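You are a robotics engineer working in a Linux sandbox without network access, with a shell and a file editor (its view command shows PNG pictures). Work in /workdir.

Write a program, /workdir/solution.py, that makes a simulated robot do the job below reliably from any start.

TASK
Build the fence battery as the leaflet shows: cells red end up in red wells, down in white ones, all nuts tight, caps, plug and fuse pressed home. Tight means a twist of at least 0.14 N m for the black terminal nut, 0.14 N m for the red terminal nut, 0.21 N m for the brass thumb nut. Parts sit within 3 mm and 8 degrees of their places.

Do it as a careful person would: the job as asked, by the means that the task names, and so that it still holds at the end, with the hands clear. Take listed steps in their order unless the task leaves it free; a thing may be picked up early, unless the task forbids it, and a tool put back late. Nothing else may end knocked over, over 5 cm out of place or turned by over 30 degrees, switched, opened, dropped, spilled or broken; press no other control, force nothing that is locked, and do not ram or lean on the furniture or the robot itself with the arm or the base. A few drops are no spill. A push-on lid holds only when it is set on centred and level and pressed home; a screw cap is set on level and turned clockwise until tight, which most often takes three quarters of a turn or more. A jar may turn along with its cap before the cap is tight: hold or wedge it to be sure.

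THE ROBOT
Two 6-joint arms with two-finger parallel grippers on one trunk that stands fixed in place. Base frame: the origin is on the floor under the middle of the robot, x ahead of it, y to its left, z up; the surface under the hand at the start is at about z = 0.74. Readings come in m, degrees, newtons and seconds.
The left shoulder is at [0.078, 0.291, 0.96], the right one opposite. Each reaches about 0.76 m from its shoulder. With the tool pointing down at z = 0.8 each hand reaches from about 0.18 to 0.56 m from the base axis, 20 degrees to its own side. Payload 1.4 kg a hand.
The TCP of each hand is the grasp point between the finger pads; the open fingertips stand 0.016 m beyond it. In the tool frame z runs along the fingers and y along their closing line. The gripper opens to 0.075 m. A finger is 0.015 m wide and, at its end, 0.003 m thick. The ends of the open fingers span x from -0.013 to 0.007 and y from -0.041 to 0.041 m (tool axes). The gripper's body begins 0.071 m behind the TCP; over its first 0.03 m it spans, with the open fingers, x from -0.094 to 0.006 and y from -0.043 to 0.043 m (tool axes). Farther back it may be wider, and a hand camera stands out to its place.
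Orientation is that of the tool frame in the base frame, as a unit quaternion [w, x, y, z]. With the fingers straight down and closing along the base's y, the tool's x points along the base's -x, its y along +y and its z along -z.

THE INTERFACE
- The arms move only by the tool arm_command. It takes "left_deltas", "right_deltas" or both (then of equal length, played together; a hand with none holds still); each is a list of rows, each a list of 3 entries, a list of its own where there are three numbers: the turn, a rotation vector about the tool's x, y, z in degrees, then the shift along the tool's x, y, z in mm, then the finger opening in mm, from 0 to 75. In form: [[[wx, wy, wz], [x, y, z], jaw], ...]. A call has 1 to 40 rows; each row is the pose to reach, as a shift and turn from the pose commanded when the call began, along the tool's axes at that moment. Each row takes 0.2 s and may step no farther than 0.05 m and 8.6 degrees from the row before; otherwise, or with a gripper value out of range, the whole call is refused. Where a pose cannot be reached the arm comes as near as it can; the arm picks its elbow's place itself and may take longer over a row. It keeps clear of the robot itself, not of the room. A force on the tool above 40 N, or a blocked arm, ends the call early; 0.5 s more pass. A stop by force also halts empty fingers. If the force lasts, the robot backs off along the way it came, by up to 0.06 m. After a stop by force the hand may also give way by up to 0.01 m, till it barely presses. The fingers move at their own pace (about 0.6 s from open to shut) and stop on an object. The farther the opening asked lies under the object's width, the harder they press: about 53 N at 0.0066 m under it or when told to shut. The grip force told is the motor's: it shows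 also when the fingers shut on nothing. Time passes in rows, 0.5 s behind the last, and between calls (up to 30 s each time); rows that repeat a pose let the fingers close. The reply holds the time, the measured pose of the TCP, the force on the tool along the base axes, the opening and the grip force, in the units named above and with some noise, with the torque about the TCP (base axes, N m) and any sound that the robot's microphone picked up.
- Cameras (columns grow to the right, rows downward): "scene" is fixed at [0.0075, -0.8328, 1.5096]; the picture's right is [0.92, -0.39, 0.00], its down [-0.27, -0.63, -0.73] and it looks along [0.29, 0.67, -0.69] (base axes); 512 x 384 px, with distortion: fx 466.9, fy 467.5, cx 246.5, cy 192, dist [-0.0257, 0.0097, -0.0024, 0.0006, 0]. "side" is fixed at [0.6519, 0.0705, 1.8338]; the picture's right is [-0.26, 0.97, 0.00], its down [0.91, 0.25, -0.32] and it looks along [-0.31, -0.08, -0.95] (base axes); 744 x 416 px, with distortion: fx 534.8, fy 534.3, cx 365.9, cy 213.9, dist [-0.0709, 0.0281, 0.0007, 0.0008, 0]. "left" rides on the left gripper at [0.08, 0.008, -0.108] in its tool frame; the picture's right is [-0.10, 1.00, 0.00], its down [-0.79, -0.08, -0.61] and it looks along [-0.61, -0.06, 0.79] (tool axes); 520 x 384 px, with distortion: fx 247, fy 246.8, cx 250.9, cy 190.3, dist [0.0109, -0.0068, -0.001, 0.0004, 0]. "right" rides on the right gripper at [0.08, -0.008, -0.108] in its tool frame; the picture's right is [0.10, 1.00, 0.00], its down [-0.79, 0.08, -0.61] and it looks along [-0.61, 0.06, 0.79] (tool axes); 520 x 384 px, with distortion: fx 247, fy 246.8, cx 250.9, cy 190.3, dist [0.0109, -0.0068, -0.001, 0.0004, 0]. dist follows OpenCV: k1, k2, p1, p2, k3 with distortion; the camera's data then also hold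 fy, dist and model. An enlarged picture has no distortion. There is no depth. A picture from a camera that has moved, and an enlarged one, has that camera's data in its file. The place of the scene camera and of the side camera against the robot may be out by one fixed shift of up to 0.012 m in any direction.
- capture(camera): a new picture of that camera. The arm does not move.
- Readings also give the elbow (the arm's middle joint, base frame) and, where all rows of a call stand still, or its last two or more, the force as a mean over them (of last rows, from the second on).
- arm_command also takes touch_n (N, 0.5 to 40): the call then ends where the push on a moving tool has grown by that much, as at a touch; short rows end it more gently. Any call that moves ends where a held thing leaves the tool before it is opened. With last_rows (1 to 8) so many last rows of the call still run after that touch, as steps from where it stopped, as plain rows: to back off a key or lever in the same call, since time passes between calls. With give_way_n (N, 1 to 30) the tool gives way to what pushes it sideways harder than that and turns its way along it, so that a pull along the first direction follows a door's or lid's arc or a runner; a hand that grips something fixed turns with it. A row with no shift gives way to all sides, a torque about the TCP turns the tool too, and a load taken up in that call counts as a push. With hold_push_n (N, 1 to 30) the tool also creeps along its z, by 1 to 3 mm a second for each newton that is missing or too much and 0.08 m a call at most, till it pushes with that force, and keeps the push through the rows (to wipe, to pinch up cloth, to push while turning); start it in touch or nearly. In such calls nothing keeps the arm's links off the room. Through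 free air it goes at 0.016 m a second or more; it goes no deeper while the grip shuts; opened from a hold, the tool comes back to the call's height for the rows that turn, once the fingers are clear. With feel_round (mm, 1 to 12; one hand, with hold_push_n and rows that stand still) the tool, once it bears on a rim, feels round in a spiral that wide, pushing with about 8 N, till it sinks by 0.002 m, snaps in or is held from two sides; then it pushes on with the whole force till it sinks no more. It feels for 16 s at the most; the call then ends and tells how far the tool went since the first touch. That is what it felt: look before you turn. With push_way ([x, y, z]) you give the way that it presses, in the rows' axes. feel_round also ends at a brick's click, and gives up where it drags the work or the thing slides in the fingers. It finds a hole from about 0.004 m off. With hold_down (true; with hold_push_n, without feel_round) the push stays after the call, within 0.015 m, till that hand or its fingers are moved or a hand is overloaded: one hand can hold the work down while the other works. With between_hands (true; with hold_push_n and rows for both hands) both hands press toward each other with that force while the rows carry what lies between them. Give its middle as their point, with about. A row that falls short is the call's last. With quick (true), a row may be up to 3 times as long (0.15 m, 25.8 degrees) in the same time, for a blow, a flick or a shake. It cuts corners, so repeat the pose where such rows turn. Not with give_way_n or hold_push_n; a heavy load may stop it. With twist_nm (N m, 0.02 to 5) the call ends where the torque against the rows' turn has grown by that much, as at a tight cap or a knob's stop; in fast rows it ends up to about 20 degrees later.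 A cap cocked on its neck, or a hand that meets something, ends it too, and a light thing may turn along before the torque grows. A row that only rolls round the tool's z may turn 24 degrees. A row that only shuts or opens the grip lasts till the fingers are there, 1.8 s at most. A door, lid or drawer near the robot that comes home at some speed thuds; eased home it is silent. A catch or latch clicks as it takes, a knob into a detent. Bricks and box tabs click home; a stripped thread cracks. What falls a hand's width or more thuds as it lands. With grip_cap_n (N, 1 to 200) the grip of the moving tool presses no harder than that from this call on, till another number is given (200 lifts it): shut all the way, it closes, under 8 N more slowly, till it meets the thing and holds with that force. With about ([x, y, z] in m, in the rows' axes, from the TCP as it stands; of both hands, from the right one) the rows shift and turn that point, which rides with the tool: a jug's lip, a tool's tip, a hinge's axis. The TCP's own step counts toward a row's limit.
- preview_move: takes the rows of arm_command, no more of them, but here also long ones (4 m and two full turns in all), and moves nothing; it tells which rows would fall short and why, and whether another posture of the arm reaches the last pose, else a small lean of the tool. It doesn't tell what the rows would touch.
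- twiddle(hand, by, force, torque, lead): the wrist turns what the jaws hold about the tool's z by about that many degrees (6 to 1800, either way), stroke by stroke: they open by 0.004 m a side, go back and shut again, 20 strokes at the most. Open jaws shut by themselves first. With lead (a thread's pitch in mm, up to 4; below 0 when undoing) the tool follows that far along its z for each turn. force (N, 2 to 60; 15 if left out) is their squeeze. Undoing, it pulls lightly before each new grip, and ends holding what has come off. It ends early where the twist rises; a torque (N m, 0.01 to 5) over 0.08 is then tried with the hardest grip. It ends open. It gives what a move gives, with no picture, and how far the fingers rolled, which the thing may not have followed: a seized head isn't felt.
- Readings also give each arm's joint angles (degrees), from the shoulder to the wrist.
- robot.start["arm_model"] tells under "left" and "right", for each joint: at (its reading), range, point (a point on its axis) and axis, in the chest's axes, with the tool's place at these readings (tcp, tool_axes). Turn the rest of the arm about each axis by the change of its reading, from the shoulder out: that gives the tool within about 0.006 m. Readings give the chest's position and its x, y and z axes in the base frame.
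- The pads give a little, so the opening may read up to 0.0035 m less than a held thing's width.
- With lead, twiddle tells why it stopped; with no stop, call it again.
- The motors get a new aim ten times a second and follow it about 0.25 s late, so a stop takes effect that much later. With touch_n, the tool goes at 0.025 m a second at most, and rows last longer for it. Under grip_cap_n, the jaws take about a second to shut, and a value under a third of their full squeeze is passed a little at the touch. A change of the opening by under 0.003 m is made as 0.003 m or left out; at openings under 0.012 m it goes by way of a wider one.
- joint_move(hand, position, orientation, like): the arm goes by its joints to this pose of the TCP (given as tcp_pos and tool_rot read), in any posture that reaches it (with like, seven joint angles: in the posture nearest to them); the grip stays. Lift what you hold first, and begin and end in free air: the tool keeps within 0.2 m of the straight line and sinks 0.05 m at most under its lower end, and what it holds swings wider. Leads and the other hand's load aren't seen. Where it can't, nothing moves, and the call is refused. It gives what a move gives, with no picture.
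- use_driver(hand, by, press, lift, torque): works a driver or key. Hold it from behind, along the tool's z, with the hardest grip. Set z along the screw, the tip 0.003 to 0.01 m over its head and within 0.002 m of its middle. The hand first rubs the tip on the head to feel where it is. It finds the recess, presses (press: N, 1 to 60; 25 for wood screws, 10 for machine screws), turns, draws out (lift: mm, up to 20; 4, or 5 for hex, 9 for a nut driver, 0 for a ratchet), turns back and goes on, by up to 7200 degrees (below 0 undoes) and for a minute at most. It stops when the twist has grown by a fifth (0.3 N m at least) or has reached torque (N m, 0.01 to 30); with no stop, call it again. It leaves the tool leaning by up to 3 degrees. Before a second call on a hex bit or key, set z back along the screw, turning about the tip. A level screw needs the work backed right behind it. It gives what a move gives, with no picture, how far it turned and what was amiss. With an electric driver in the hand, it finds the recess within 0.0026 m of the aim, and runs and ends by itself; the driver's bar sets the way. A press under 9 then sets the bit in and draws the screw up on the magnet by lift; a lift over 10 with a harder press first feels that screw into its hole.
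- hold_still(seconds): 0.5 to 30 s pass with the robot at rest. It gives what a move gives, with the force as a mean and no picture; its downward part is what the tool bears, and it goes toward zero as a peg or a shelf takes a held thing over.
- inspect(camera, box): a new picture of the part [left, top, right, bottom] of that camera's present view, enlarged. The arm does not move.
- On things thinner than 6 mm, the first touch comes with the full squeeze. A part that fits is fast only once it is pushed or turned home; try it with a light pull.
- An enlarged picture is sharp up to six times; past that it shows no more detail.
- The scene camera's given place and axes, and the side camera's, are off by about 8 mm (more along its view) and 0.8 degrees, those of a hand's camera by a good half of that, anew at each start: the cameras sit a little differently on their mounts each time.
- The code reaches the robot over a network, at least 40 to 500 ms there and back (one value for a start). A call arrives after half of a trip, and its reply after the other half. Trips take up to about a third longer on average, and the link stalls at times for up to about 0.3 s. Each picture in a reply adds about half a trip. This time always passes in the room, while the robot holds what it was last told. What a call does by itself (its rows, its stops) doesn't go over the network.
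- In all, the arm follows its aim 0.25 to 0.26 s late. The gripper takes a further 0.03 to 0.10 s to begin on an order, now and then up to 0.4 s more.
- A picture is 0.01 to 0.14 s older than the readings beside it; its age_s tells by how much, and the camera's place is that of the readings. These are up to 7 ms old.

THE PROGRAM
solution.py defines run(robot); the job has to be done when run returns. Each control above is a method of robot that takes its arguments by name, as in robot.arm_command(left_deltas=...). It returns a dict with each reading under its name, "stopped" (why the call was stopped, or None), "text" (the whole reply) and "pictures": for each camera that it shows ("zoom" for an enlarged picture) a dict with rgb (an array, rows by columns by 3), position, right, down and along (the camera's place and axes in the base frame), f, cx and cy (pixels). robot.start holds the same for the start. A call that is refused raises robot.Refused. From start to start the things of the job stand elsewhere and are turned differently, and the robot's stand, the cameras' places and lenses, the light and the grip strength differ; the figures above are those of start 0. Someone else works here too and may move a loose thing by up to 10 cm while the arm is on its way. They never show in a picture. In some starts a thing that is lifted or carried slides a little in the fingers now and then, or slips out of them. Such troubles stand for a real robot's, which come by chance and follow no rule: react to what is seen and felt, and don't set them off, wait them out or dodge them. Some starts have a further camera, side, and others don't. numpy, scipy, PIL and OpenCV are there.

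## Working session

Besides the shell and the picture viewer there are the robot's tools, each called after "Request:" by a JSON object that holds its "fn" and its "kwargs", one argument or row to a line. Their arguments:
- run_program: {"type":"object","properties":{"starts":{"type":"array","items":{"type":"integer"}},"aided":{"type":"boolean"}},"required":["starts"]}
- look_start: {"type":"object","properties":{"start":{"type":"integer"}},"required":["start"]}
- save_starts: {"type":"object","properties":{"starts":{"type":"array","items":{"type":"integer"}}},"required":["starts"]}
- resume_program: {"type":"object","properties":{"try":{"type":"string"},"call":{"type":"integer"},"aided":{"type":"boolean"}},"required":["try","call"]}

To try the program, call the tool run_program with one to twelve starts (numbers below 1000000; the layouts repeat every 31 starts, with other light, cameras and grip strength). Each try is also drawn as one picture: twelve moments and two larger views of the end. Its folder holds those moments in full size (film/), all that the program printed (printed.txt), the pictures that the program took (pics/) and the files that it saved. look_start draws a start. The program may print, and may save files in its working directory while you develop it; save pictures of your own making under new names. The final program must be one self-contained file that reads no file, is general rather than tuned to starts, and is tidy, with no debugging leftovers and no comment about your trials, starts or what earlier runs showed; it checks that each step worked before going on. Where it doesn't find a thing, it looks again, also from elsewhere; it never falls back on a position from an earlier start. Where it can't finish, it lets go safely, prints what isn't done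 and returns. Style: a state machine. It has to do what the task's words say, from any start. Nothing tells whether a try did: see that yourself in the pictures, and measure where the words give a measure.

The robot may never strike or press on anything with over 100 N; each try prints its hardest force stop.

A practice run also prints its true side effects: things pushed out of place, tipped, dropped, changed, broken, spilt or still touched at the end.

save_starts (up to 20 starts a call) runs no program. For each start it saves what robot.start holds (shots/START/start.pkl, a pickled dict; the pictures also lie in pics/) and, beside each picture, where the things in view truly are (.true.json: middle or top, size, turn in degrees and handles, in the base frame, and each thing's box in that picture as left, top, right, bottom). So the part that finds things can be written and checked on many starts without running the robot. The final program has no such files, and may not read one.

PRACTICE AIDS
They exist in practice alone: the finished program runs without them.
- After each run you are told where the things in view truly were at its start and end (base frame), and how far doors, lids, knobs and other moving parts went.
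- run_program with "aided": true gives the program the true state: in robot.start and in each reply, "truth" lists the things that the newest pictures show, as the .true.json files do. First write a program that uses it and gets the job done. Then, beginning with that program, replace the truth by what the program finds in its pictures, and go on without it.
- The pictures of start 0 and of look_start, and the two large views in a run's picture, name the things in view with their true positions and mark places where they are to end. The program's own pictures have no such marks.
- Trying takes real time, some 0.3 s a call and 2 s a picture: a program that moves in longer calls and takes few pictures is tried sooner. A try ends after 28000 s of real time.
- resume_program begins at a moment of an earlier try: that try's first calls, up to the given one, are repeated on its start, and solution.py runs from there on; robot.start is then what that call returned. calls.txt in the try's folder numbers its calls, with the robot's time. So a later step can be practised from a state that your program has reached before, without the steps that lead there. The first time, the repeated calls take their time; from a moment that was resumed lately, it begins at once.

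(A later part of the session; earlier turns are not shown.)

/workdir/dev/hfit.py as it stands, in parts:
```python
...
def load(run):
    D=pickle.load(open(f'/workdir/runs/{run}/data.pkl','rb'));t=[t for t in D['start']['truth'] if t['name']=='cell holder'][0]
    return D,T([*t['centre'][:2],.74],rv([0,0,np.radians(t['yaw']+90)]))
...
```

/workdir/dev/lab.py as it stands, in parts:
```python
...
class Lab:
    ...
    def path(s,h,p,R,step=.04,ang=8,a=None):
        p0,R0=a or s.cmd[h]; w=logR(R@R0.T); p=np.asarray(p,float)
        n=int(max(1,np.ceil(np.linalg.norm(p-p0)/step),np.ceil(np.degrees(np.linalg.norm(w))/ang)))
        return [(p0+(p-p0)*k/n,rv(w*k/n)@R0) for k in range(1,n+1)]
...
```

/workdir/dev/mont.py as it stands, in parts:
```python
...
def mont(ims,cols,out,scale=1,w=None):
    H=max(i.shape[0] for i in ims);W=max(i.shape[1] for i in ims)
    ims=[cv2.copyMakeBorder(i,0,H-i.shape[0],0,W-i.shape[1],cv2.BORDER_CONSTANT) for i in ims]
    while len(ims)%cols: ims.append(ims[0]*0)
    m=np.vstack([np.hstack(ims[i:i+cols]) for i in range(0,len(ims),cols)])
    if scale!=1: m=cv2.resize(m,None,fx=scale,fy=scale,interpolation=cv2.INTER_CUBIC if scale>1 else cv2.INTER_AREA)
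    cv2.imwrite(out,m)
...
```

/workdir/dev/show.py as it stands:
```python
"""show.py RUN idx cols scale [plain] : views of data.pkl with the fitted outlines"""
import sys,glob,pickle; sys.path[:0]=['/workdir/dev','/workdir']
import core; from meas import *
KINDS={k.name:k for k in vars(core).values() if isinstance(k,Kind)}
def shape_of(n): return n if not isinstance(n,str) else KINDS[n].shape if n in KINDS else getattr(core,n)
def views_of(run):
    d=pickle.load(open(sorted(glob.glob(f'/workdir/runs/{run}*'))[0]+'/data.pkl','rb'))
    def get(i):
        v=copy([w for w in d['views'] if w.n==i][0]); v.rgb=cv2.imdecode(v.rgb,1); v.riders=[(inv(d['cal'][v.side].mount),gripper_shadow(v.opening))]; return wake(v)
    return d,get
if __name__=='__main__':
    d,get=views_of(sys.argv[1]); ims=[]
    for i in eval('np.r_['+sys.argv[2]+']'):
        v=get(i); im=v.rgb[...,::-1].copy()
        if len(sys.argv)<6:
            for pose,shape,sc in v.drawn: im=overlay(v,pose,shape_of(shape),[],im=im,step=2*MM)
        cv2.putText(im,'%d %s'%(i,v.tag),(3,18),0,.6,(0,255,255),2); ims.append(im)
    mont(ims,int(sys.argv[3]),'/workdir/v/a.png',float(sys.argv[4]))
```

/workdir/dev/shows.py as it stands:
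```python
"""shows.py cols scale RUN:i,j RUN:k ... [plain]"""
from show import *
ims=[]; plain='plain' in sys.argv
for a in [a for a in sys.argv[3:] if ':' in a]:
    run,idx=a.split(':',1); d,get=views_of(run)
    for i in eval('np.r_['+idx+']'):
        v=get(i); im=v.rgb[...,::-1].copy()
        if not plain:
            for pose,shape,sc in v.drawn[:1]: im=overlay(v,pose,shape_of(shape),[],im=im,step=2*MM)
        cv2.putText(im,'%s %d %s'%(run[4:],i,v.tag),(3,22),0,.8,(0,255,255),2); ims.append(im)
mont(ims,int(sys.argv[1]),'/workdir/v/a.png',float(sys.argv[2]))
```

View /workdir/v/a.png

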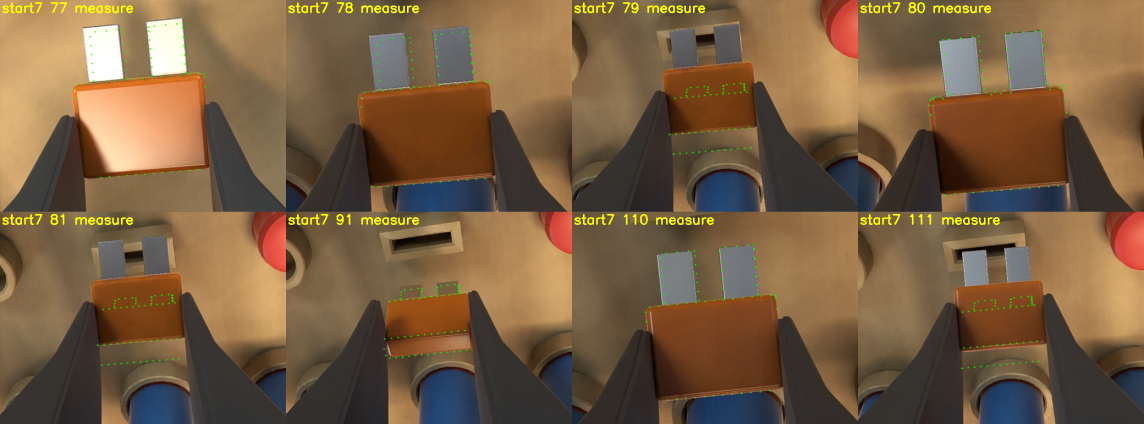

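```bash
cd /workdir; ls runs/043_start7 | grep -v ck_; sed -n '195,212p' runs/043_start7/calls.txt | cut -c1-200; cat src/d_arm.py | sed -n '120,363p'
```

```text
calls.txt
data.pkl
film
film.png
log.txt
pics
printed.txt
solution.py
195 405.1 s arm_command
196 405.4 s inspect
197 409.1 s arm_command
198 412.1 s arm_command
199 413.8 s arm_command
200 419.8 s arm_command
201 421.5 s arm_command
202 425.3 s arm_command
203 425.5 s inspect
204 427.8 s arm_command
205 428.0 s inspect
206 431.8 s arm_command
207 434.7 s arm_command
208 436.5 s arm_command
209 442.4 s arm_command
210 444.2 s arm_command
211 448.0 s arm_command
212 448.2 s inspect
                trust = 1 / (1 + miss @ weight @ miss / 40) if len(self.seen) > 5 else 1
                normal += trust * slopes.T @ weight @ slopes
                pull += trust * slopes.T @ weight @ miss
            self.x = self.x + np.linalg.solve(normal, pull)


class Arm:
    """Moves one arm in true coordinates and takes pictures with its camera."""

    PAD_GIVE = 1.2

    def __init__(self, robot, side):
        self.robot, self.side, self.sign = robot, side, 1 if side == 'left' else -1
        self.chain = Chain(robot.start, side)
        self.way, self.jaw, self.load, self.shunned = np.zeros(6), 75., None, []
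        self.droop, self.droop_weight = np.array([0, .6, 1.4, 0, 0, 0]) * DEG, np.array([np.inf, .5, .2, np.inf, np.inf, np.inf])
        self._note(robot.start)
        self.aim, self.goal, self.adrift = self.q.copy(), self.q.copy(), True
        first = View(robot.start['pictures'][side])
        self.lens = first.f, first.centre
        self.given_mount = inv(self.chain.forward(self.q)[0]) @ first.read
        self.calibration = Calibration(self.chain, self.given_mount)

    # -- readings and kinematics

    def _note(self, reply):
        self.reply = reply
        q = np.array(reply[self.side + '_joint angles'])[JOINTS] * DEG
        pose, jac = self.chain.jacobian(q)
        miss = reply[self.side + '_tcp_pos'] - pose[:3, 3]
        self.q = q + jac[:3].T @ np.linalg.solve(jac[:3] @ jac[:3].T + .02 * np.eye(3), miss)
        self.opening = reply[self.side + '_opening'] / MM
        self.force = np.array(reply.get(self.side + '_mean force', reply[self.side + '_force']))

    @property
    def mount(self):
        return self.calibration.mount

    def tool_at(self, q, way=0.):
        return self.calibration.camera(q, way) @ inv(self.mount)

    def tool(self):
        return self.tool_at(self.q, self.way)

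    def solve(self, goal):
        """Motor angles that put the true tool at the goals, and the angle to spare; below zero: out of reach."""
        cal, chain = self.calibration, self.chain
        link, bend = chain.inverse(inv(cal.base()) @ goal @ self.mount @ inv(cal.true_mount()))
        q = link - cal.offsets(link - cal.offsets(link, 0.), 0.)
        low, high = chain.low + 4 * DEG, chain.high - 4 * DEG
        return np.clip(q, low, high), np.minimum(bend, np.minimum(q - low, high - q).min(-1))

    def spare(self, goal, push=0.):
        """The angle to spare when pushing down at these goals, where nearness to the body counts as well."""
        q, spare = self.solve(goal)
        aims = q + self.strain(q, -push * UP, FINGERTIP) if push else q
        return np.minimum(spare, (self.chain.clearance(aims) - 8 * MM) * 15)

    def dislike(self, tools):
        """How like these tool poses are to those at which there has been trouble."""
        return sum(np.exp(-2 * (((tools - pose) * [1, 1, 1, 8]) ** 2).sum((-1, -2))) for pose in self.shunned)

    def reach(self, point):
        return norm((point - apply(self.calibration.base(), self.chain.points[0]))[..., :2], axis=-1)

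    def bearing(self, point):
        way = point - apply(self.calibration.base(), self.chain.points[0])
        return np.arctan2(way[..., 1], way[..., 0])

    # -- motion

    def anchor(self):
        """Make the commanded pose a known one, which it is not at the start and after a stop."""
        pose = self.chain.forward(self.aim)[0]
        turned = np.roll(Rotation.from_matrix(pose[:3, :3]).as_quat(), 1)
        with suppress(self.robot.Refused):
            self._note(self.robot.joint_move(hand=self.side, position=pose[:3, 3].tolist(), orientation=turned.tolist(),
                                             like=np.insert(self.aim / DEG, 2, 0).tolist()))
            self.adrift = bool(self.reply['stopped'])

    def send(self, aims, jaw=None, **options):
        """Play a list of aims for the motors, one row each; True if they all ran."""
        self.jaw = self.jaw if jaw is None else float(np.clip(jaw, 0, 75))
        if self.adrift:
            self.anchor()
        for i in range(0, len(aims), 40):
            chunk = np.array(aims[i:i + 40])
            steps = inv(self.chain.forward(self.aim)[0]) @ self.chain.forward(chunk)[0]
            rows = [[(rotvec(s[:3, :3]) / DEG).tolist(), (s[:3, 3] / MM).tolist(), self.jaw] for s in steps]
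            self._note(self.robot.arm_command(**{self.side + '_deltas': rows}, **options))
            for change in np.diff(np.vstack([self.aim, chunk]), axis=0):
                self.way = np.clip(self.way + change / (DEAD_BAND + .1 * DEG), -1, 1)
            self.aim = chunk[-1]
            if self.reply['stopped'] or any('out of reach' in name for name in self.reply):
                self.aim, self.goal, self.adrift = self.rest_aim(self.q), self.q.copy(), True
                return False
        return True

    def steps(self, start, waypoints, length=.036, angle=7 * DEG):
        """Motor angles along straight lines in joint space, in steps that a row may take."""
        path = []
        for q in waypoints:
            poses = self.chain.forward(np.linspace(start, q, 9))[0]
            way = 8 * gap(poses[:-1], poses[1:])
            n = int(np.ceil(max(norm(way[:, :3], axis=1).max() / length, norm(way[:, 3:], axis=1).max() / angle,
                                np.abs(q - start).max() / (1.3 * angle), .1)))
            path += [start + (q - start) * k / n for k in range(1, n + 1)]
            start = q
        return path

    def line(self, start, goal, step=.01):
        """Motor angles along the straight way between two true poses."""
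        way = gap(start, goal)
        n = int(np.ceil(max(norm(way[:3]) / step, norm(way[3:]) / (5 * DEG), .1)))
        return list(self.solve(moved(start, np.outer(np.arange(1, n + 1) / n, way)))[0])

    def strain(self, q, force, point):
        """How far the aims must lie beyond q for this point of the tool to push with this force."""
        tool, points, axes = self.chain.forward(np.asarray(q))
        return np.cross(axes, apply(tool, point) - points) @ force / STIFFNESS

    def rest_aim(self, q, push=0.):
        """The aims with which the motors would stand at q without friction, pushing the load down with that force."""
        aim = q + self.droop * self.chain.jacobian(q)[1][2]
        if self.load is None:
            return aim + self.strain(q, -push * UP, FINGERTIP)
        return aim + self.strain(q, (self.load.kind.weight - push) * UP, self.load.in_hand[:3, 3])

    def follow(self, path, jaw=None, rest=1, push=0., **options):
        """Run along motor angles, leading each joint by its friction."""
        aims, last, lead = [], self.goal, np.clip((self.aim - self.rest_aim(self.goal, push)) / DEAD_BAND, -1, 1)
        for q in path:
            lead = np.clip(lead + (q - last) / (.25 * DEG), -1, 1)
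            aims.append(self.rest_aim(q, push) + .8 * lead * DEAD_BAND)
            last = q
        self.goal, pace = last, 2 if options.get('quick') else 1
        return self.send(self.steps(self.aim, aims, pace * .048, pace * 8.3 * DEG) + aims[-1:] * rest, jaw, **options)

    def tremble(self, aims, size=1., jaw=None, **options):
        """Play aims with a tremble that takes the friction out of the joints and dies away at the end."""
        far = np.clip((abs(self.chain.jacobian(self.q)[1][2, 1]) - .3) / .25, 0, 1)
        rows = np.arange(-len(aims), 8)[:, None] // SHAKE_ROWS
        sizes = np.minimum(1, 1 - .7 * (rows + 1) * SHAKE_ROWS / 8) * (-1.) ** rows * size
        aims = np.array(aims + aims[-1:] * 10) + np.vstack([sizes, np.zeros((2, 6))]) * (SHAKE_NEAR + far * (SHAKE_FAR - SHAKE_NEAR))
        done = self.send(self.steps(self.aim, aims, .1, 16 * DEG), jaw, quick=True, **options)
        self.way = self.way * (size == 0)
        return done

    def shake(self, path, jaw=None, push=0.):
        """Run along motor angles, trembling; the downward push may be one number for each step.

        Friction counts in the force that stops the arm, so after a stop it goes on with less of a tremble."""
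        aims, first = [self.rest_aim(q, f) for q, f in zip(path, push * np.ones(len(path)))], 0
        for size in 1, .7, .4:
            self.goal = path[-1]
            if self.tremble(aims[first:], size, jaw):
                return
            first = norm(np.array(path) - self.q, axis=1).argmin()
        raise Trouble(f'the {self.side} arm is blocked')

    def settle(self, goal, within, tries, point=(0, 0, 0)):
        """Bring the tool in free air to a nearby pose, exactly; returns by how much the point misses its place."""
        q = self.solve(goal)[0]
        lever = self.chain.jacobian(q)[1][2]
        for attempt in range(tries):
            self.shake(self.steps(self.goal, [q], .008, 2 * DEG))
            self.droop_weight = .9 * self.droop_weight + lever ** 2
            self.droop = self.droop + np.clip(q - self.q, -.7 * DEG, .7 * DEG) * lever / self.droop_weight
            miss = norm((apply(self.tool(), point) - apply(goal, point)) * [1, 1, .6])
            if miss < within + attempt * .6 * MM:
                break
        return miss

    def landing(self, target):
        """The turns of the shoulder and the wrist that bring the foot of the load to a pose, and the foot's slopes."""
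        tool, jac = self.tool(), self.chain.jacobian(self.q)[1]
        foot = tool @ self.load.in_hand
        slopes = np.vstack([jac[:3] - skew(foot[:3, 3] - tool[:3, 3]) @ jac[3:], jac[5]])
        turns = np.zeros(6)
        turns[[1, 3, 4, 5]] = np.linalg.solve(slopes[:, [1, 3, 4, 5]], gap(foot, target)[[0, 1, 2, 5]] * [1, 1, 1, self.load.kind.sides > 0])
        return turns, slopes

    def trim(self, target, within=.8 * MM, tries=2):
        """Set the wrist so that the shoulder alone will bring the foot of the load down on the target."""
        for attempt in range(tries + 1):
            turns, slopes = self.landing(target)
            miss = slopes @ (turns * WRIST)
            miss = norm((miss - slopes[:, 1] * miss[2] / slopes[2, 1]) * [1, 1, 1, .04])
            if miss < within + attempt * .3 * MM or attempt == tries:
                return miss
            self.tremble([self.aim + turns * WRIST * (.7 if attempt else 1)] * 2, WRIST)

    def land(self, target, beyond=7 * MM):
        """Lower the load by the shoulder alone, on an arc that friction cannot bend."""
        turns, slopes = self.landing(target)
        shoulder = np.eye(6)[1]
        first = shoulder * (self.rest_aim(self.q) + DEAD_BAND - self.aim)
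        rest = shoulder * (turns[1] - beyond / slopes[2, 1])
        self.send([self.aim + first + rest * k for k in (0, .25, .5, .75, 1, 1)])
        self.goal = self.q.copy()

    def set_jaw(self, jaw, rows=3, **options):
        self.send([self.aim] * rows, jaw, **options)

    # -- pictures

    def pixels(self, camera, points):
        p = apply(inv(camera), points)
        return self.lens[1] + self.lens[0] * p[..., :2] / np.maximum(p[..., 2:], .02)

    def look(self, points=None, zoom=6.):
        """A picture, enlarged round the given true points if there are any."""
        low, high = np.zeros(2), CAMERA_SIZE
        if points is not None:
            uv = np.clip(self.pixels(self.calibration.camera(self.q, self.way), points), 0, CAMERA_SIZE)
            half = CAMERA_SIZE / 2 * np.clip((np.ptp(uv, axis=0) / CAMERA_SIZE).max(), 1 / zoom, 1)
            middle = np.clip((uv.min(0) + uv.max(0)) / 2, half, CAMERA_SIZE - half)
            low, high = middle - half, middle + half
        view = View(self.robot.inspect(camera=self.side, box=[round(v) for v in (*low, *high)])['pictures']['zoom'])
        view.q, view.way = self.chain.inverse(view.read @ inv(self.given_mount))[0], self.way.copy()
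        view.pose = self.calibration.camera(view.q, view.way)
        view.tool = view.pose @ inv(self.mount)
        view.riders = [(inv(self.mount), gripper_shadow(self.opening))]
        if self.load:
            view.riders.append((inv(self.mount) @ self.load.in_hand, self.load.kind.shape))
        return view

    def gripping(self, width):
        return abs(self.opening - (width - self.PAD_GIVE)) < 2.2

    def find_fingers(self):
        """Measure where the camera sits on the gripper; True if the fingers showed clearly."""
        mount = self.given_mount
        for jaw, zoom, spread in ((60, 1.5, 6 * MM), (16, 4, 1.5 * MM), (60, 4, .7 * MM)):
            self.set_jaw(jaw, 4)
            shape = Shape(*fingers(self.opening))
            view = self.look(apply(self.tool(), shape.corners[shape.corners[:, 2] > -.02] * 1.2), zoom)
            view.pose, view.riders = mount, []
            guess = search([view], np.eye(4), shape, [], [3 * spread] * 3 + [0], spread / 4)[0]
            fit = Fit([view], guess, shape, [], [spread] * 3 + [.004] * 3, MM + spread / 2, MM)
            mount = inv(fit.pose) @ mount
        self.calibration.mount = mount
        return fit.score > .6
```

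```bash
cd /workdir; sed -n '/DROP fuse/,/DROP plug/p' runs/043_start3/log.txt | grep -E "==|inhand|plan|shut" | cut -c1-130 | sed -n '5,44p'; echo; sed -n '/DROP fuse/,/DROP plug/p' runs/043_start10/log.txt | grep -E "==|AIM|plan|PRESS|TROUB|RESTING|thud|click" | cut -c1-110 | head -50
```

```text
== approach fuse call 146 t 259 cpu 42
  plan fuse left via swing cost 2.8 tilt 52 open 48 rel 42 head 1>-2 sweep 0 hold 18.1
== choose fuse call 155 t 297 cpu 53
== approach fuse call 155 t 297 cpu 53
  plan fuse left via swing cost 5.3 tilt 52 open 48 rel 42 head -4>-2 sweep 0 hold 23.3
== grasp fuse call 164 t 326 cpu 63
  shut 27.7 59N [ 0.1  0.3  0.   0.  -0.1  0.1]
  inhand 73 0.56 0.61 n96 [-0.6  0.1  0.2 -0.  -0.5 -0.2] y 0.1 open 27.7 slant -60
== onward fuse call 174 t 354 cpu 64
== straighten fuse call 174 t 354 cpu 64
  inhand 74 0.58 0.59 n109 [-0.4  0.1  0.8 -0.3  0.2 -0.1] y 0.3 open 27.7 slant -60
  inhand 75 0.38 0.80 n74 [-14.7  -0.1  -1.2  -0.  -36.5   0.1] y 0.2 open 27.7 slant -37
  plan fuse left via swing cost 1.9 tilt 3 open 48 rel 42 head -2>-2 sweep 0 hold 22.5
== onward fuse call 184 t 384 cpu 64
== straighten fuse call 184 t 384 cpu 64
  inhand 76 0.80 0.77 n76 [ 0.6  0.1  0.2  0.1  0.9 -0.1] y 0.3 open 27.7 slant -36
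  inhand 77 0.19 0.62 n90 [-13.7   0.1  -0.6  -0.1 -31.7  -0.2] y 0.3 open 27.8 slant -32
  plan fuse left via cost 0.4 tilt 1 open 48 rel 42 head -2>-60 sweep 0 hold 22.2
== onward fuse call 192 t 405 cpu 65
== set_down fuse call 192 t 405 cpu 65
  inhand 78 0.58 0.74 n55 [-1.8  0.   2.3 -0.1 -0.2  0.2] y 0.4 open 27.8 slant -32
== choose fuse call 199 t 424 cpu 65
== approach fuse call 199 t 424 cpu 65
  plan fuse left final cost 0.4 tilt 10 open 28 rel 22 head 30>-92 sweep 0 hold 16.2
== grasp fuse call 202 t 430 cpu 65
  shut 8.0 59N [ 0.2 -0.   0.1 -0.  -0.   0. ]
  inhand 81 0.58 0.52 n66 [-0.3  0.   1.4 -0.7  1.4 -0.9] y 0.0 open 8.0 slant 12
== onward fuse call 208 t 445 cpu 65
== insert fuse call 208 t 445 cpu 65
  inhand 83 0.65 0.63 n65 [ 0.2  0.   0.2 -0.   0.8 -0.4] y 0.1 open 8.0 slant 12
  inhand 85 0.59 0.59 n66 [ 0.1  0.  -0.1 -0.   0.1 -0.3] y 0.1 open 8.0 slant 12
  inhand 87 0.61 0.51 n81 [ 0.5  0.1 -0.4 -0.1  0.2  0.3] y 0.2 open 8.0 slant 13
== seat fuse call 219 t 467 cpu 67
== press fuse call 220 t 473 cpu 67
  inhand 89 0.54 0.47 n72 [ 0.2  0.4 -0.2 -0.4  0.2 -1. ] y 0.6 open 8.0 slant 13
  inhand 91 0.51 0.54 n59 [ 0.   0.3 -0.  -0.4  0.2 -1.3] y 0.9 open 8.0 slant 13
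== release fuse call 228 t 490 cpu 68
== check fuse call 231 t 497 cpu 68
== choose plug call 233 t 497 cpu 68
== approach plug call 233 t 497 cpu 68

TROUBLE the right arm was stopped on its way
== recover fuse call 125 t 203 cpu 39
== choose fuse call 130 t 210 cpu 39
== search fuse call 130 t 210 cpu 39
== choose fuse call 153 t 250 cpu 52
== approach fuse call 153 t 250 cpu 52
  plan fuse left via cost 4.7 tilt 0 open 48 rel 42 head -169>-30 sweep 0 hold 15.0
== grasp fuse call 157 t 272 cpu 53
== onward fuse call 165 t 291 cpu 54
== set_down fuse call 165 t 291 cpu 54
== choose fuse call 172 t 311 cpu 54
== approach fuse call 172 t 311 cpu 54
  plan fuse right final cost 0.5 tilt 10 open 28 rel 22 head 60>96 sweep 0 hold 16.2
== grasp fuse call 176 t 321 cpu 54
== onward fuse call 184 t 340 cpu 55
== insert fuse call 184 t 340 cpu 55
  AIM [ 1.9  0.6 33.7 -0.7 -0.3 -0.4] F [ 2.4  1.3 -0.3]
  AIM [ 0.5 -0.  22.3 -0.1  0.   0.4] F [-0.5  0.5 -0.5]
  AIM [-1.3 -0.7  7.   0.1  0.5 -1.4] F [0.6 0.7 0.3]
== seat fuse call 195 t 355 cpu 56
== press fuse call 196 t 360 cpu 56
  AIM [-1.1 -0.7  6.3  0.   0.1 -0.5] F [ 0.4 -0.5  7.9]
  PRESS [(array([-2.9, -1.8,  5.8]), True)]
  AIM [-1.  -0.7  6.3  0.3  0.2 -0.5] F [-2.9 -1.8  5.8]
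  AIM [-1.  -0.7  6.5 -0.2  0.3 -0.4] F [-2.  -1.3  7.5]
  PRESS [(array([-2.4, -1. ,  7.8]), True)]
  AIM [-1.  -0.7  6.2 -0.2  0.2 -0.5] F [-2.4 -1.   7.8]
  AIM [-0.3 -0.5  6.   0.  -0.1 -0.2] F [-0.5 -0.9  7.2]
  PRESS [(array([-2.3, -0.6,  5.7]), True)]
  AIM [-0.4 -0.6  6.2  0.   0.1 -0.1] F [-2.3 -0.6  5.7]
TROUBLE the fuse could not be pressed home
== recover fuse call 217 t 405 cpu 58
  plan fuse right final cost 1.1 tilt 10 open 28 rel 23 head 98>-82 sweep 0 hold 18.5
== onward fuse call 220 t 411 cpu 58
== insert fuse call 220 t 411 cpu 58
  AIM [-1.2  3.4 31.8 -0.4 -0.1  0.7] F [0.1 0.6 1. ]
  AIM [ 1.3  0.1 20.8 -0.1  0.1 -0.3] F [1.8 0.5 0. ]
  AIM [-1.6 -0.9  8.1 -0.6  0.3 -0.2] F [-0.7 -0.5 -0.4]
== seat fuse call 231 t 430 cpu 59
== press fuse call 232 t 434 cpu 59
  AIM [-2.4 -1.6  6.6 -0.2  0.4  2.2] F [-1.5  1.   7.2]
  PRESS [(array([-2.3, -0.1,  7.7]), True)]
  AIM [-2.1 -1.5  6.4 -0.4  0.4  1.3] F [-2.3 -0.1  7.7]
  AIM [-1.7 -1.2  6.4 -0.2  0.3  0.7] F [-0.3  0.7  8.5]
  PRESS [(array([-1.4, -0.1,  8.5]), True)]
  AIM [-1.6 -1.2  6.1 -0.2  0.3  1.1] F [-1.4 -0.1  8.5]
  AIM [-1.  -1.2  6.8 -0.1  0.3 -0.4] F [-1.6 -0.8  7.7]
  PRESS [(array([-0.8, -0.6,  8.8]), True)]
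  AIM [-0.9 -1.   6.5 -0.2  0.4 -0.4] F [-0.8 -0.6  8.8]
== release fuse call 252 t 473 cpu 62
```

```bash
cd /workdir; for r in runs/038_start* runs/043_start12 runs/043_start14 runs/043_start3; do echo "# $r"; awk '/^== /{f=($3=="fuse")} f' $r/log.txt | grep -E "AIM|plan|PRESS|TROUB|RESTING|thud|click|PULL" | sed -e 's/array//g; s/  */ /g' | cut -c1-90 | awk '/AIM/{ if ($0 !~ /XXX/) {gsub(/\[ /,"["); printf "(%s %s %s) ", $2,$3,$4}; next} /PRESS/{printf "P "; next} /PULL/{printf "%s ", $2; next} {printf "\n%s\n", $0}' | grep -v '^$' | tr -d '[' ; done
```

```text
# runs/038_start1
 plan fuse left final cost 0.5 tilt 17 open 28 rel 22 head -92>-87 sweep 0 hold 16.8
(-5.3 1.7 25.6) (3. 2.8 20.4) (0.2 -1.7 7.9) (0.3 -1.7 4.) P (0.3 -1.7 -1.9) True 
 RESTING -0.3 -0.2 -0.2 -0.1 0.2 -1.5]
# runs/038_start13
 plan fuse right final cost 0.5 tilt 10 open 28 rel 22 head 91>90 sweep 0 hold 16.2
(0.9 0.6 34.3) (0.8 -0.6 21.8) (-0. -0.9 9.3) (0.4 -0.8 4.5) P (0. -0.8 -0.8) True 
 RESTING -0.3 0.3 -0.9 -0.1 0.4 -1.5]
# runs/038_start15
 plan fuse right final cost 0.5 tilt 25 open 48 rel 42 head -5>-1 sweep 0 hold 18.0
(-5.4 1.2 32.5) (0.8 0.8 22.4) (2.1 -0.3 9.) (1.9 0.7 4.5) P (1.8 0.5 -0.9) True 
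 RESTING  0.7 0.2 0.1 0. 0.1 -0. ]
# runs/038_start16
 plan fuse left final cost 0.3 tilt 16 open 48 rel 42 head -3>-5 sweep 0 hold 16.8
(-1.1 -1.3 35.) (0.7 -0.2 20.2) (1.7 -0.3 8.4) (1.3 -0.5 4.9) P (1.7 -0.8 -1.2) True 
 RESTING  0.6 -0.5 -0.3 0.1 -0.1 -0.4]
# runs/038_start2
 plan fuse left final cost 0.5 tilt 26 open 48 rel 42 head -1>0 sweep 0 hold 18.0
(-1.6 -5.3 37.9) (2.1 -0. 20.5) (2.4 -0.5 9.9) (2.5 -0.5 7.7) P (1.2 0.7 -0.7) True 
 RESTING  0.4 0.5 0.7 -0. -0. 0.2]
# runs/038_start20
 plan fuse left final cost 0.4 tilt 15 open 48 rel 42 head -0>7 sweep 0 hold 16.8
(-4.2 -3.6 37.) (3.7 1. 19.8) (2.2 -0.3 8.1) (1.1 -0.8 4.8) P (2. -0.1 -1.8) True 
 RESTING  0.8 -0.3 -0.3 -0. -0.1 0.1]
# runs/038_start21
 plan fuse left final cost 0.5 tilt 25 open 48 rel 42 head -3>-1 sweep 0 hold 18.0
(-7.4 3.5 19.9) (2.3 1.5 19.5) (1.2 -0.4 9.2) (1.5 -0. 6.6) P (0.2 0.3 -1.3) True 
 RESTING  0.4 0.2 0.1 -0.1 0.1 -0.5]
# runs/038_start23
 plan fuse left final cost 0.7 tilt 25 open 48 rel 42 head 1>4 sweep 0 hold 18.0
(-1.7 -4. 39.8) (1.9 2.4 18.9) (1.6 -0.7 8.3) (1.7 -0.6 5.) P (0.6 -0.3 -1.3) True 
 RESTING  0.4 0. 0.3 -0.1 0. -0.1]
# runs/038_start4
 plan fuse left final cost 0.6 tilt 18 open 48 rel 42 head 4>2 sweep 0 hold 19.8
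(-1.9 -2.5 34.8) (0.4 1.6 18.5) (1.4 -0.4 9.1) (0.9 -0.4 5.4) P (1.1 -0.3 -0.1) True 
 RESTING  0.6 -0.4 -0.1 0. -0.3 -0.2]
# runs/038_start8
 plan fuse left final cost 0.4 tilt 15 open 48 rel 42 head 2>-1 sweep 0 hold 16.8
(-0.8 -1.3 36.1) (1.6 -0.5 22.7) (1. -0.3 9.9) (0.4 -0.3 6.2) P (0.5 0.2 0.5) True 
 RESTING -0.3 0.5 1.3 -0.2 -0. -0.3]
# runs/043_start12
 plan fuse left final cost 0.4 tilt 10 open 48 rel 42 head -2>-4 sweep 0 hold 16.2
TROUBLE the left arm was stopped on its way
 plan fuse left final cost 0.8 tilt 12 open 28 rel 22 head -92>-94 sweep 0 hold 19.2
 plan fuse left final cost 0.8 tilt 10 open 28 rel 22 head -92>-94 sweep 0 hold 19.2
(-0.9 -2.1 36.5) (1.1 1.9 20.9) (0.6 -0.4 8.4) (0.9 -0.3 6.3) P (0.8 -0.5 -1.5) True 
 RESTING -0.3 -0.7 -1.1 0. -0.2 -4.1]
# runs/043_start14
 plan fuse left final cost 0.4 tilt 10 open 48 rel 42 head 0>0 sweep 0 hold 16.2
TROUBLE the left arm was stopped on its way
 plan fuse left final cost 0.6 tilt 10 open 28 rel 22 head -89>-90 sweep 0 hold 16.2
(-1.6 -1.4 38.) (2.6 2.5 21.) (-1.1 -1. 7.8) (-1.2 -1.4 5.8) P (-1.4 -1.5 -1.6) True 
 RESTING  0.7 -0.6 -1.1 0.1 -0.1 -0.7]
# runs/043_start3
 plan fuse left final cost 0.5 tilt 11 open 48 rel 42 head -4>-2 sweep 0 hold 19.2
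TROUBLE the left arm was stopped on its way
 plan fuse left via swing cost 2.8 tilt 52 open 48 rel 42 head 1>-2 sweep 0 hold 18.1
 plan fuse left via swing cost 5.3 tilt 52 open 48 rel 42 head -4>-2 sweep 0 hold 23.3
 plan fuse left via swing cost 1.9 tilt 3 open 48 rel 42 head -2>-2 sweep 0 hold 22.5
 plan fuse left via cost 0.4 tilt 1 open 48 rel 42 head -2>-60 sweep 0 hold 22.2
 plan fuse left final cost 0.4 tilt 10 open 28 rel 22 head 30>-92 sweep 0 hold 16.2
(1.9 0.8 35.8) (2.7 -0.1 22.2) (-0.1 -0.2 9.1) (0.3 -0.7 4.4) P (0.5 -0.6 -1.1) True 
 RESTING -0.6 0.6 1. -0. -0.2 -1.9]
```

```bash
cd /workdir; sed -n '/DROP fuse/,/DROP plug/p' runs/043_start10/log.txt | grep -E "inhand|holder|sight" | cut -c1-110 | sed -n '1,26p'
```

```text
  sight 64 0.44 (fit 0.58) [ 0.9 -0.5 -3.   1.   1.3 -1. ]
  sight 65 0.64 (fit 0.68) [-1.5 -1.2 -2.2 -0.5 -0.5 -0.8]
  inhand 66 0.42 0.42 n105 [-0.4 -0.5 -0.5  0.   1.7 -0.4] y -0.5 open 28.1 slant 2
  inhand 67 0.35 0.42 n82 [-0.6  0.3  0.7  0.  -1.  -0.1] y -0.2 open 28.1 slant 1
  sight 68 0.41 (fit 0.45) [-1.6 -2.6 -0.1 -0.2  0.1 -0.2]
  sight 69 0.54 (fit 0.63) [ 0.   1.2 -3.5  0.1  0.1  0.3]
  inhand 70 0.52 0.52 n65 [ 0.2 -0.2  0.1 -0.1 -0.6  0.1] y -0.2 open 7.9 slant 10
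  holder 71 0.64 n961 [-0.8  0.8  0.7  0.1  0.1 -0.1]
  inhand 72 0.52 0.52 n66 [ 0.  -0.   1.3  0.1  0.6  0.8] y -0.2 open 7.9 slant 10
  holder 73 0.64 n972 [ 0.  -0.2  0.4  0.2  0.1 -0. ]
  inhand 74 0.54 0.43 n66 [ 0.   0.  -0.3 -0.  -0.  -0.3] y -0.2 open 7.9 slant 10
  holder 75 0.64 n985 [-0.   0.2  0.5  0.1  0.1  0. ]
  inhand 76 0.54 0.53 n33 [ 0.  -0.5 -0.4  0.4 -0.3  1.5] y -0.7 open 7.9 slant 10
  holder 77 0.64 n976 [-0.3  0.1 -0.   0.1  0.1  0.1]
  inhand 78 0.54 0.56 n41 [-0.  -0.1  0.   0.1 -0.1  0.3] y -0.8 open 7.9 slant 10
  holder 79 0.64 n979 [-0.4 -0.2 -0.1  0.1  0.3 -0. ]
  inhand 80 0.57 0.52 n58 [ 0.  -0.  -0.3  0.  -0.2 -0.1] y -0.8 open 7.9 slant 10
  holder 81 0.64 n974 [ 0.5  0.3 -0.1  0.1  0.1  0. ]
  inhand 82 0.54 0.55 n55 [ 0.   0.1  0.1 -0.   0.2 -0. ] y -0.8 open 7.9 slant 10
  holder 83 0.64 n974 [-0.4 -0.1 -0.2  0.1  0.3  0. ]
  inhand 84 0.53 0.51 n56 [ 0.  -0.   0.   0.   0.   0.1] y -0.8 open 7.9 slant 10
  holder 85 0.64 n965 [ 0.5 -0.   0.   0.1  0.2 -0. ]
  inhand 86 0.54 0.38 n64 [-0.   0.1  0.2 -0.  -0.  -0.2] y -0.8 open 7.9 slant 10
  holder 87 0.64 n962 [-0.6  0.5 -0.3  0.1  0.3  0. ]
  inhand 88 0.55 0.49 n47 [ 0.1 -0.  -0.2 -0.1 -0.  -0. ] y -0.8 open 7.9 slant 10
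  holder 89 0.60 n1168 [ 0.7 -1.7  0.9  0.   0.2 -0.1]
```

```bash
cd /workdir/dev; python3 shows.py 4 .55 043_start10:68,69,70,77,78,80,88,89 plain; cd ..; python3 - <<'E'
import pickle,sys,numpy as np
sys.path[:0]=['/workdir/dev','/workdir']
import core
d=pickle.load(open('runs/043_start10/data.pkl','rb'))
np.set_printoptions(precision=3,suppress=True)
for c in d['calls']:
    if 350<c['t']<405: print(c['n'],c['t'],c['F'],c['tool'][:3,3],c['ok'])
print(d['holder'])
E
```

```text
12 350.3 [-1.4 -0.3 -0.1] [ 0.324 -0.185  0.848] True
6 352.1 [-2.3 -1.9  3.9] [ 0.317 -0.188  0.832] True
14 355.4 [0.6 0.7 0.3] [ 0.318 -0.187  0.833] True
15 359.6 [ 0.4 -0.5  7.9] [ 0.318 -0.187  0.832] True
18 364.4 [-2.9 -1.8  5.8] [ 0.318 -0.187  0.831] True
31 371.7 [-2.  -1.3  7.5] [ 0.318 -0.187  0.832] True
18 376.4 [-2.4 -1.   7.8] [ 0.318 -0.187  0.831] True
31 383.8 [-0.5 -0.9  7.2] [ 0.319 -0.187  0.831] True
18 388.6 [-2.3 -0.6  5.7] [ 0.318 -0.187  0.831] True
12 392.1 [0.6 0.  0.8] [ 0.32  -0.187  0.832] True
12 395.1 [ 1.1 -0.1  0.1] [ 0.323 -0.185  0.836] True
12 398.1 [0.5 0.2 0.5] [ 0.32  -0.187  0.833] True
31 404.8 [-1.5 -1.   7.5] [ 0.321 -0.186  0.831] True
[[ 0.994 -0.107  0.     0.386]
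 [ 0.107  0.994  0.    -0.217]
 [ 0.     0.     1.     0.74 ]
 [ 0.     0.     0.     1.   ]]
```

View /workdir/v/a.png

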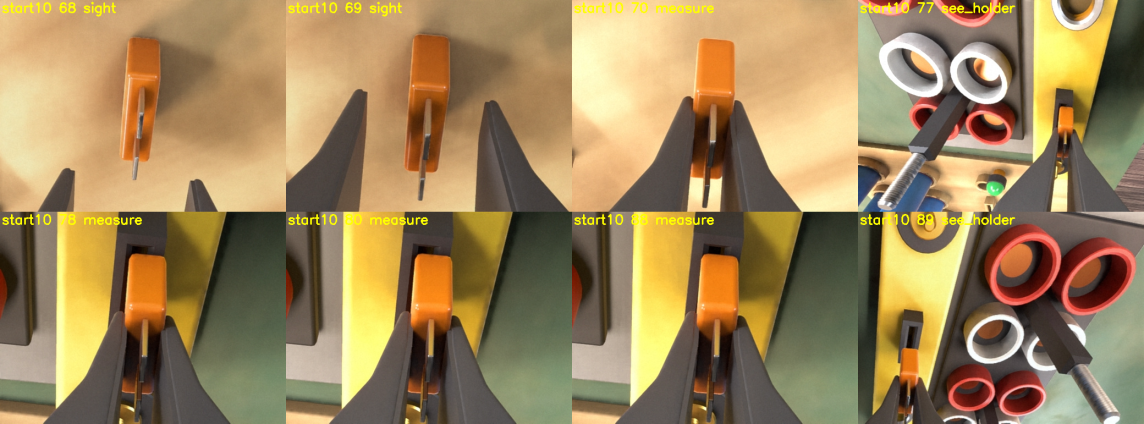

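```bash
cd /workdir; sed -n '/194 398.4/,/DROP plug/p' runs/043_start5/log.txt | cut -c1-130 | head -40; cd dev; python3 shows.py 4 .55 043_start5:68,69,80,81,82,83,84,85 plain
```

```text
    ! 194 398.4 None [('heard', 'thud')]
  glide [ 1.3  0.4 -0.5  0.2 -0.2 -0. ] F [-0.1  0.6 -0.4]
== check fuse call 195 t 402 cpu 45
  holder 82 0.63 n1225 [-0.1 -0.  -0.2 -0.1  0.  -0. ]
  sight 83 0.04 (fit 0.19) [ 0.5 -1.   3.9 -0.2 -0.5 -0.2]
TROUBLE the fuse is not where it was seen
== recover fuse call 197 t 402 cpu 45
  anchor right adrift False [ 0.   0.3  0.1  0.  -0.   0. ] dt 2.4
  glide [ 1.2  1.6  0.3  0.2 -0.1  0. ] F [-0.1  0.5 -0.6]
== choose fuse call 200 t 410 cpu 45
== search fuse call 200 t 410 cpu 45
  anchor left adrift False [-4.4 -2.3 -1.6 -0.3  0.6  1.1] dt 123.1
  holder 84 0.63 n1227 [ 3.   1.4  0.4 -0.1  0.1  0.3]
  sight 85 0.02 (fit 0.22) [ 4.1  0.8 -1.5  0.1  0.   0.2]
  sight 85 0.02 (fit 0.22) [ 1.2  0.3 -2.4  0.1 -0.1 -0. ]
  locate fuse scores 0.20 0.19 0.17 0.15 0.13 0.12 None
  locate cpu 13.4
  locate fuse scores 0.21 0.19 0.18 0.18 0.15 0.13 None
  locate cpu 19.2
  locate fuse scores 0.43 0.41 0.38 0.38 0.37 0.35 (array([  30., -217.,   11.]), 9)
  locate cpu 21.3
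  rest [125, 126, 127] 0.25 cpu 8.7
  locate fuse scores 0.41 0.38 0.38 0.37 0.35 0.26 (array([-88., -18.,   3.]), 2)
  locate cpu 20.1
  rest [128, 129, 130] 0.27 cpu 8.1
  locate fuse scores 0.38 0.38 0.37 0.35 0.26 0.24 None
  locate cpu 22.3
  locate fuse scores 0.31 0.20 0.16 0.15 0.14 0.12 (array([195., 307.,  11.]), 31)
  locate cpu 17.4
  rest [147, 148, 149] 0.04 cpu 8.6
  locate fuse scores 0.20 0.19 0.16 0.15 0.14 0.12 None
  locate cpu 16.7
  locate fuse scores 0.47 0.32 0.17 0.15 0.13 0.11 (array([-73., 146.,  17.]), 112)
  locate cpu 17.0
  rest [166, 167, 168] 0.01 cpu 10.7
  locate fuse scores 0.32 0.28 0.17 0.15 0.13 0.11 (array([ -12., -401.,    9.]), 0)
  locate cpu 16.1
  rest [169, 170, 171] 0.22 cpu 8.9
  locate fuse scores 0.28 0.19 0.17 0.15 0.13 0.11 None
  locate cpu 15.5
```

View /workdir/v/a.png

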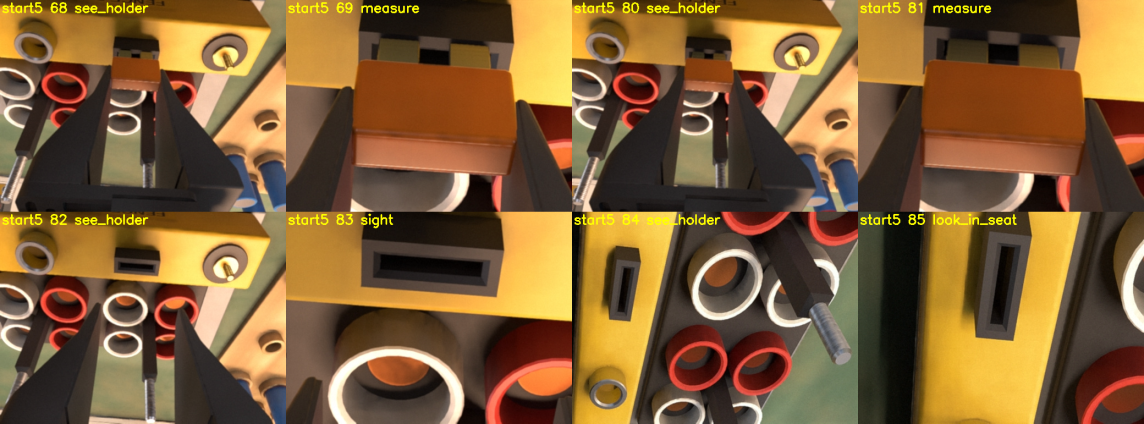

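```bash
cd /workdir; ls runs/043_start5/film | head -20; cd dev; python3 - <<'E'
from show import *
d,get=views_of('043_start5')
ims=[]
for i in range(86,104):
    v=get(i); im=v.rgb[...,::-1].copy(); cv2.putText(im,'%d %s'%(i,v.tag),(3,22),0,.8,(0,255,255),2); ims.append(im)
mont(ims[:12],4,'/workdir/v/b.png',.55)
E
```

```text
00_0s.png
01_55s.png
02_93s.png
03_170s.png
04_265s.png
05_427s.png
06_644s.png
07_924s.png
08_1161s.png
09_1465s.png
10_1710s.png
11_2052s.png
```

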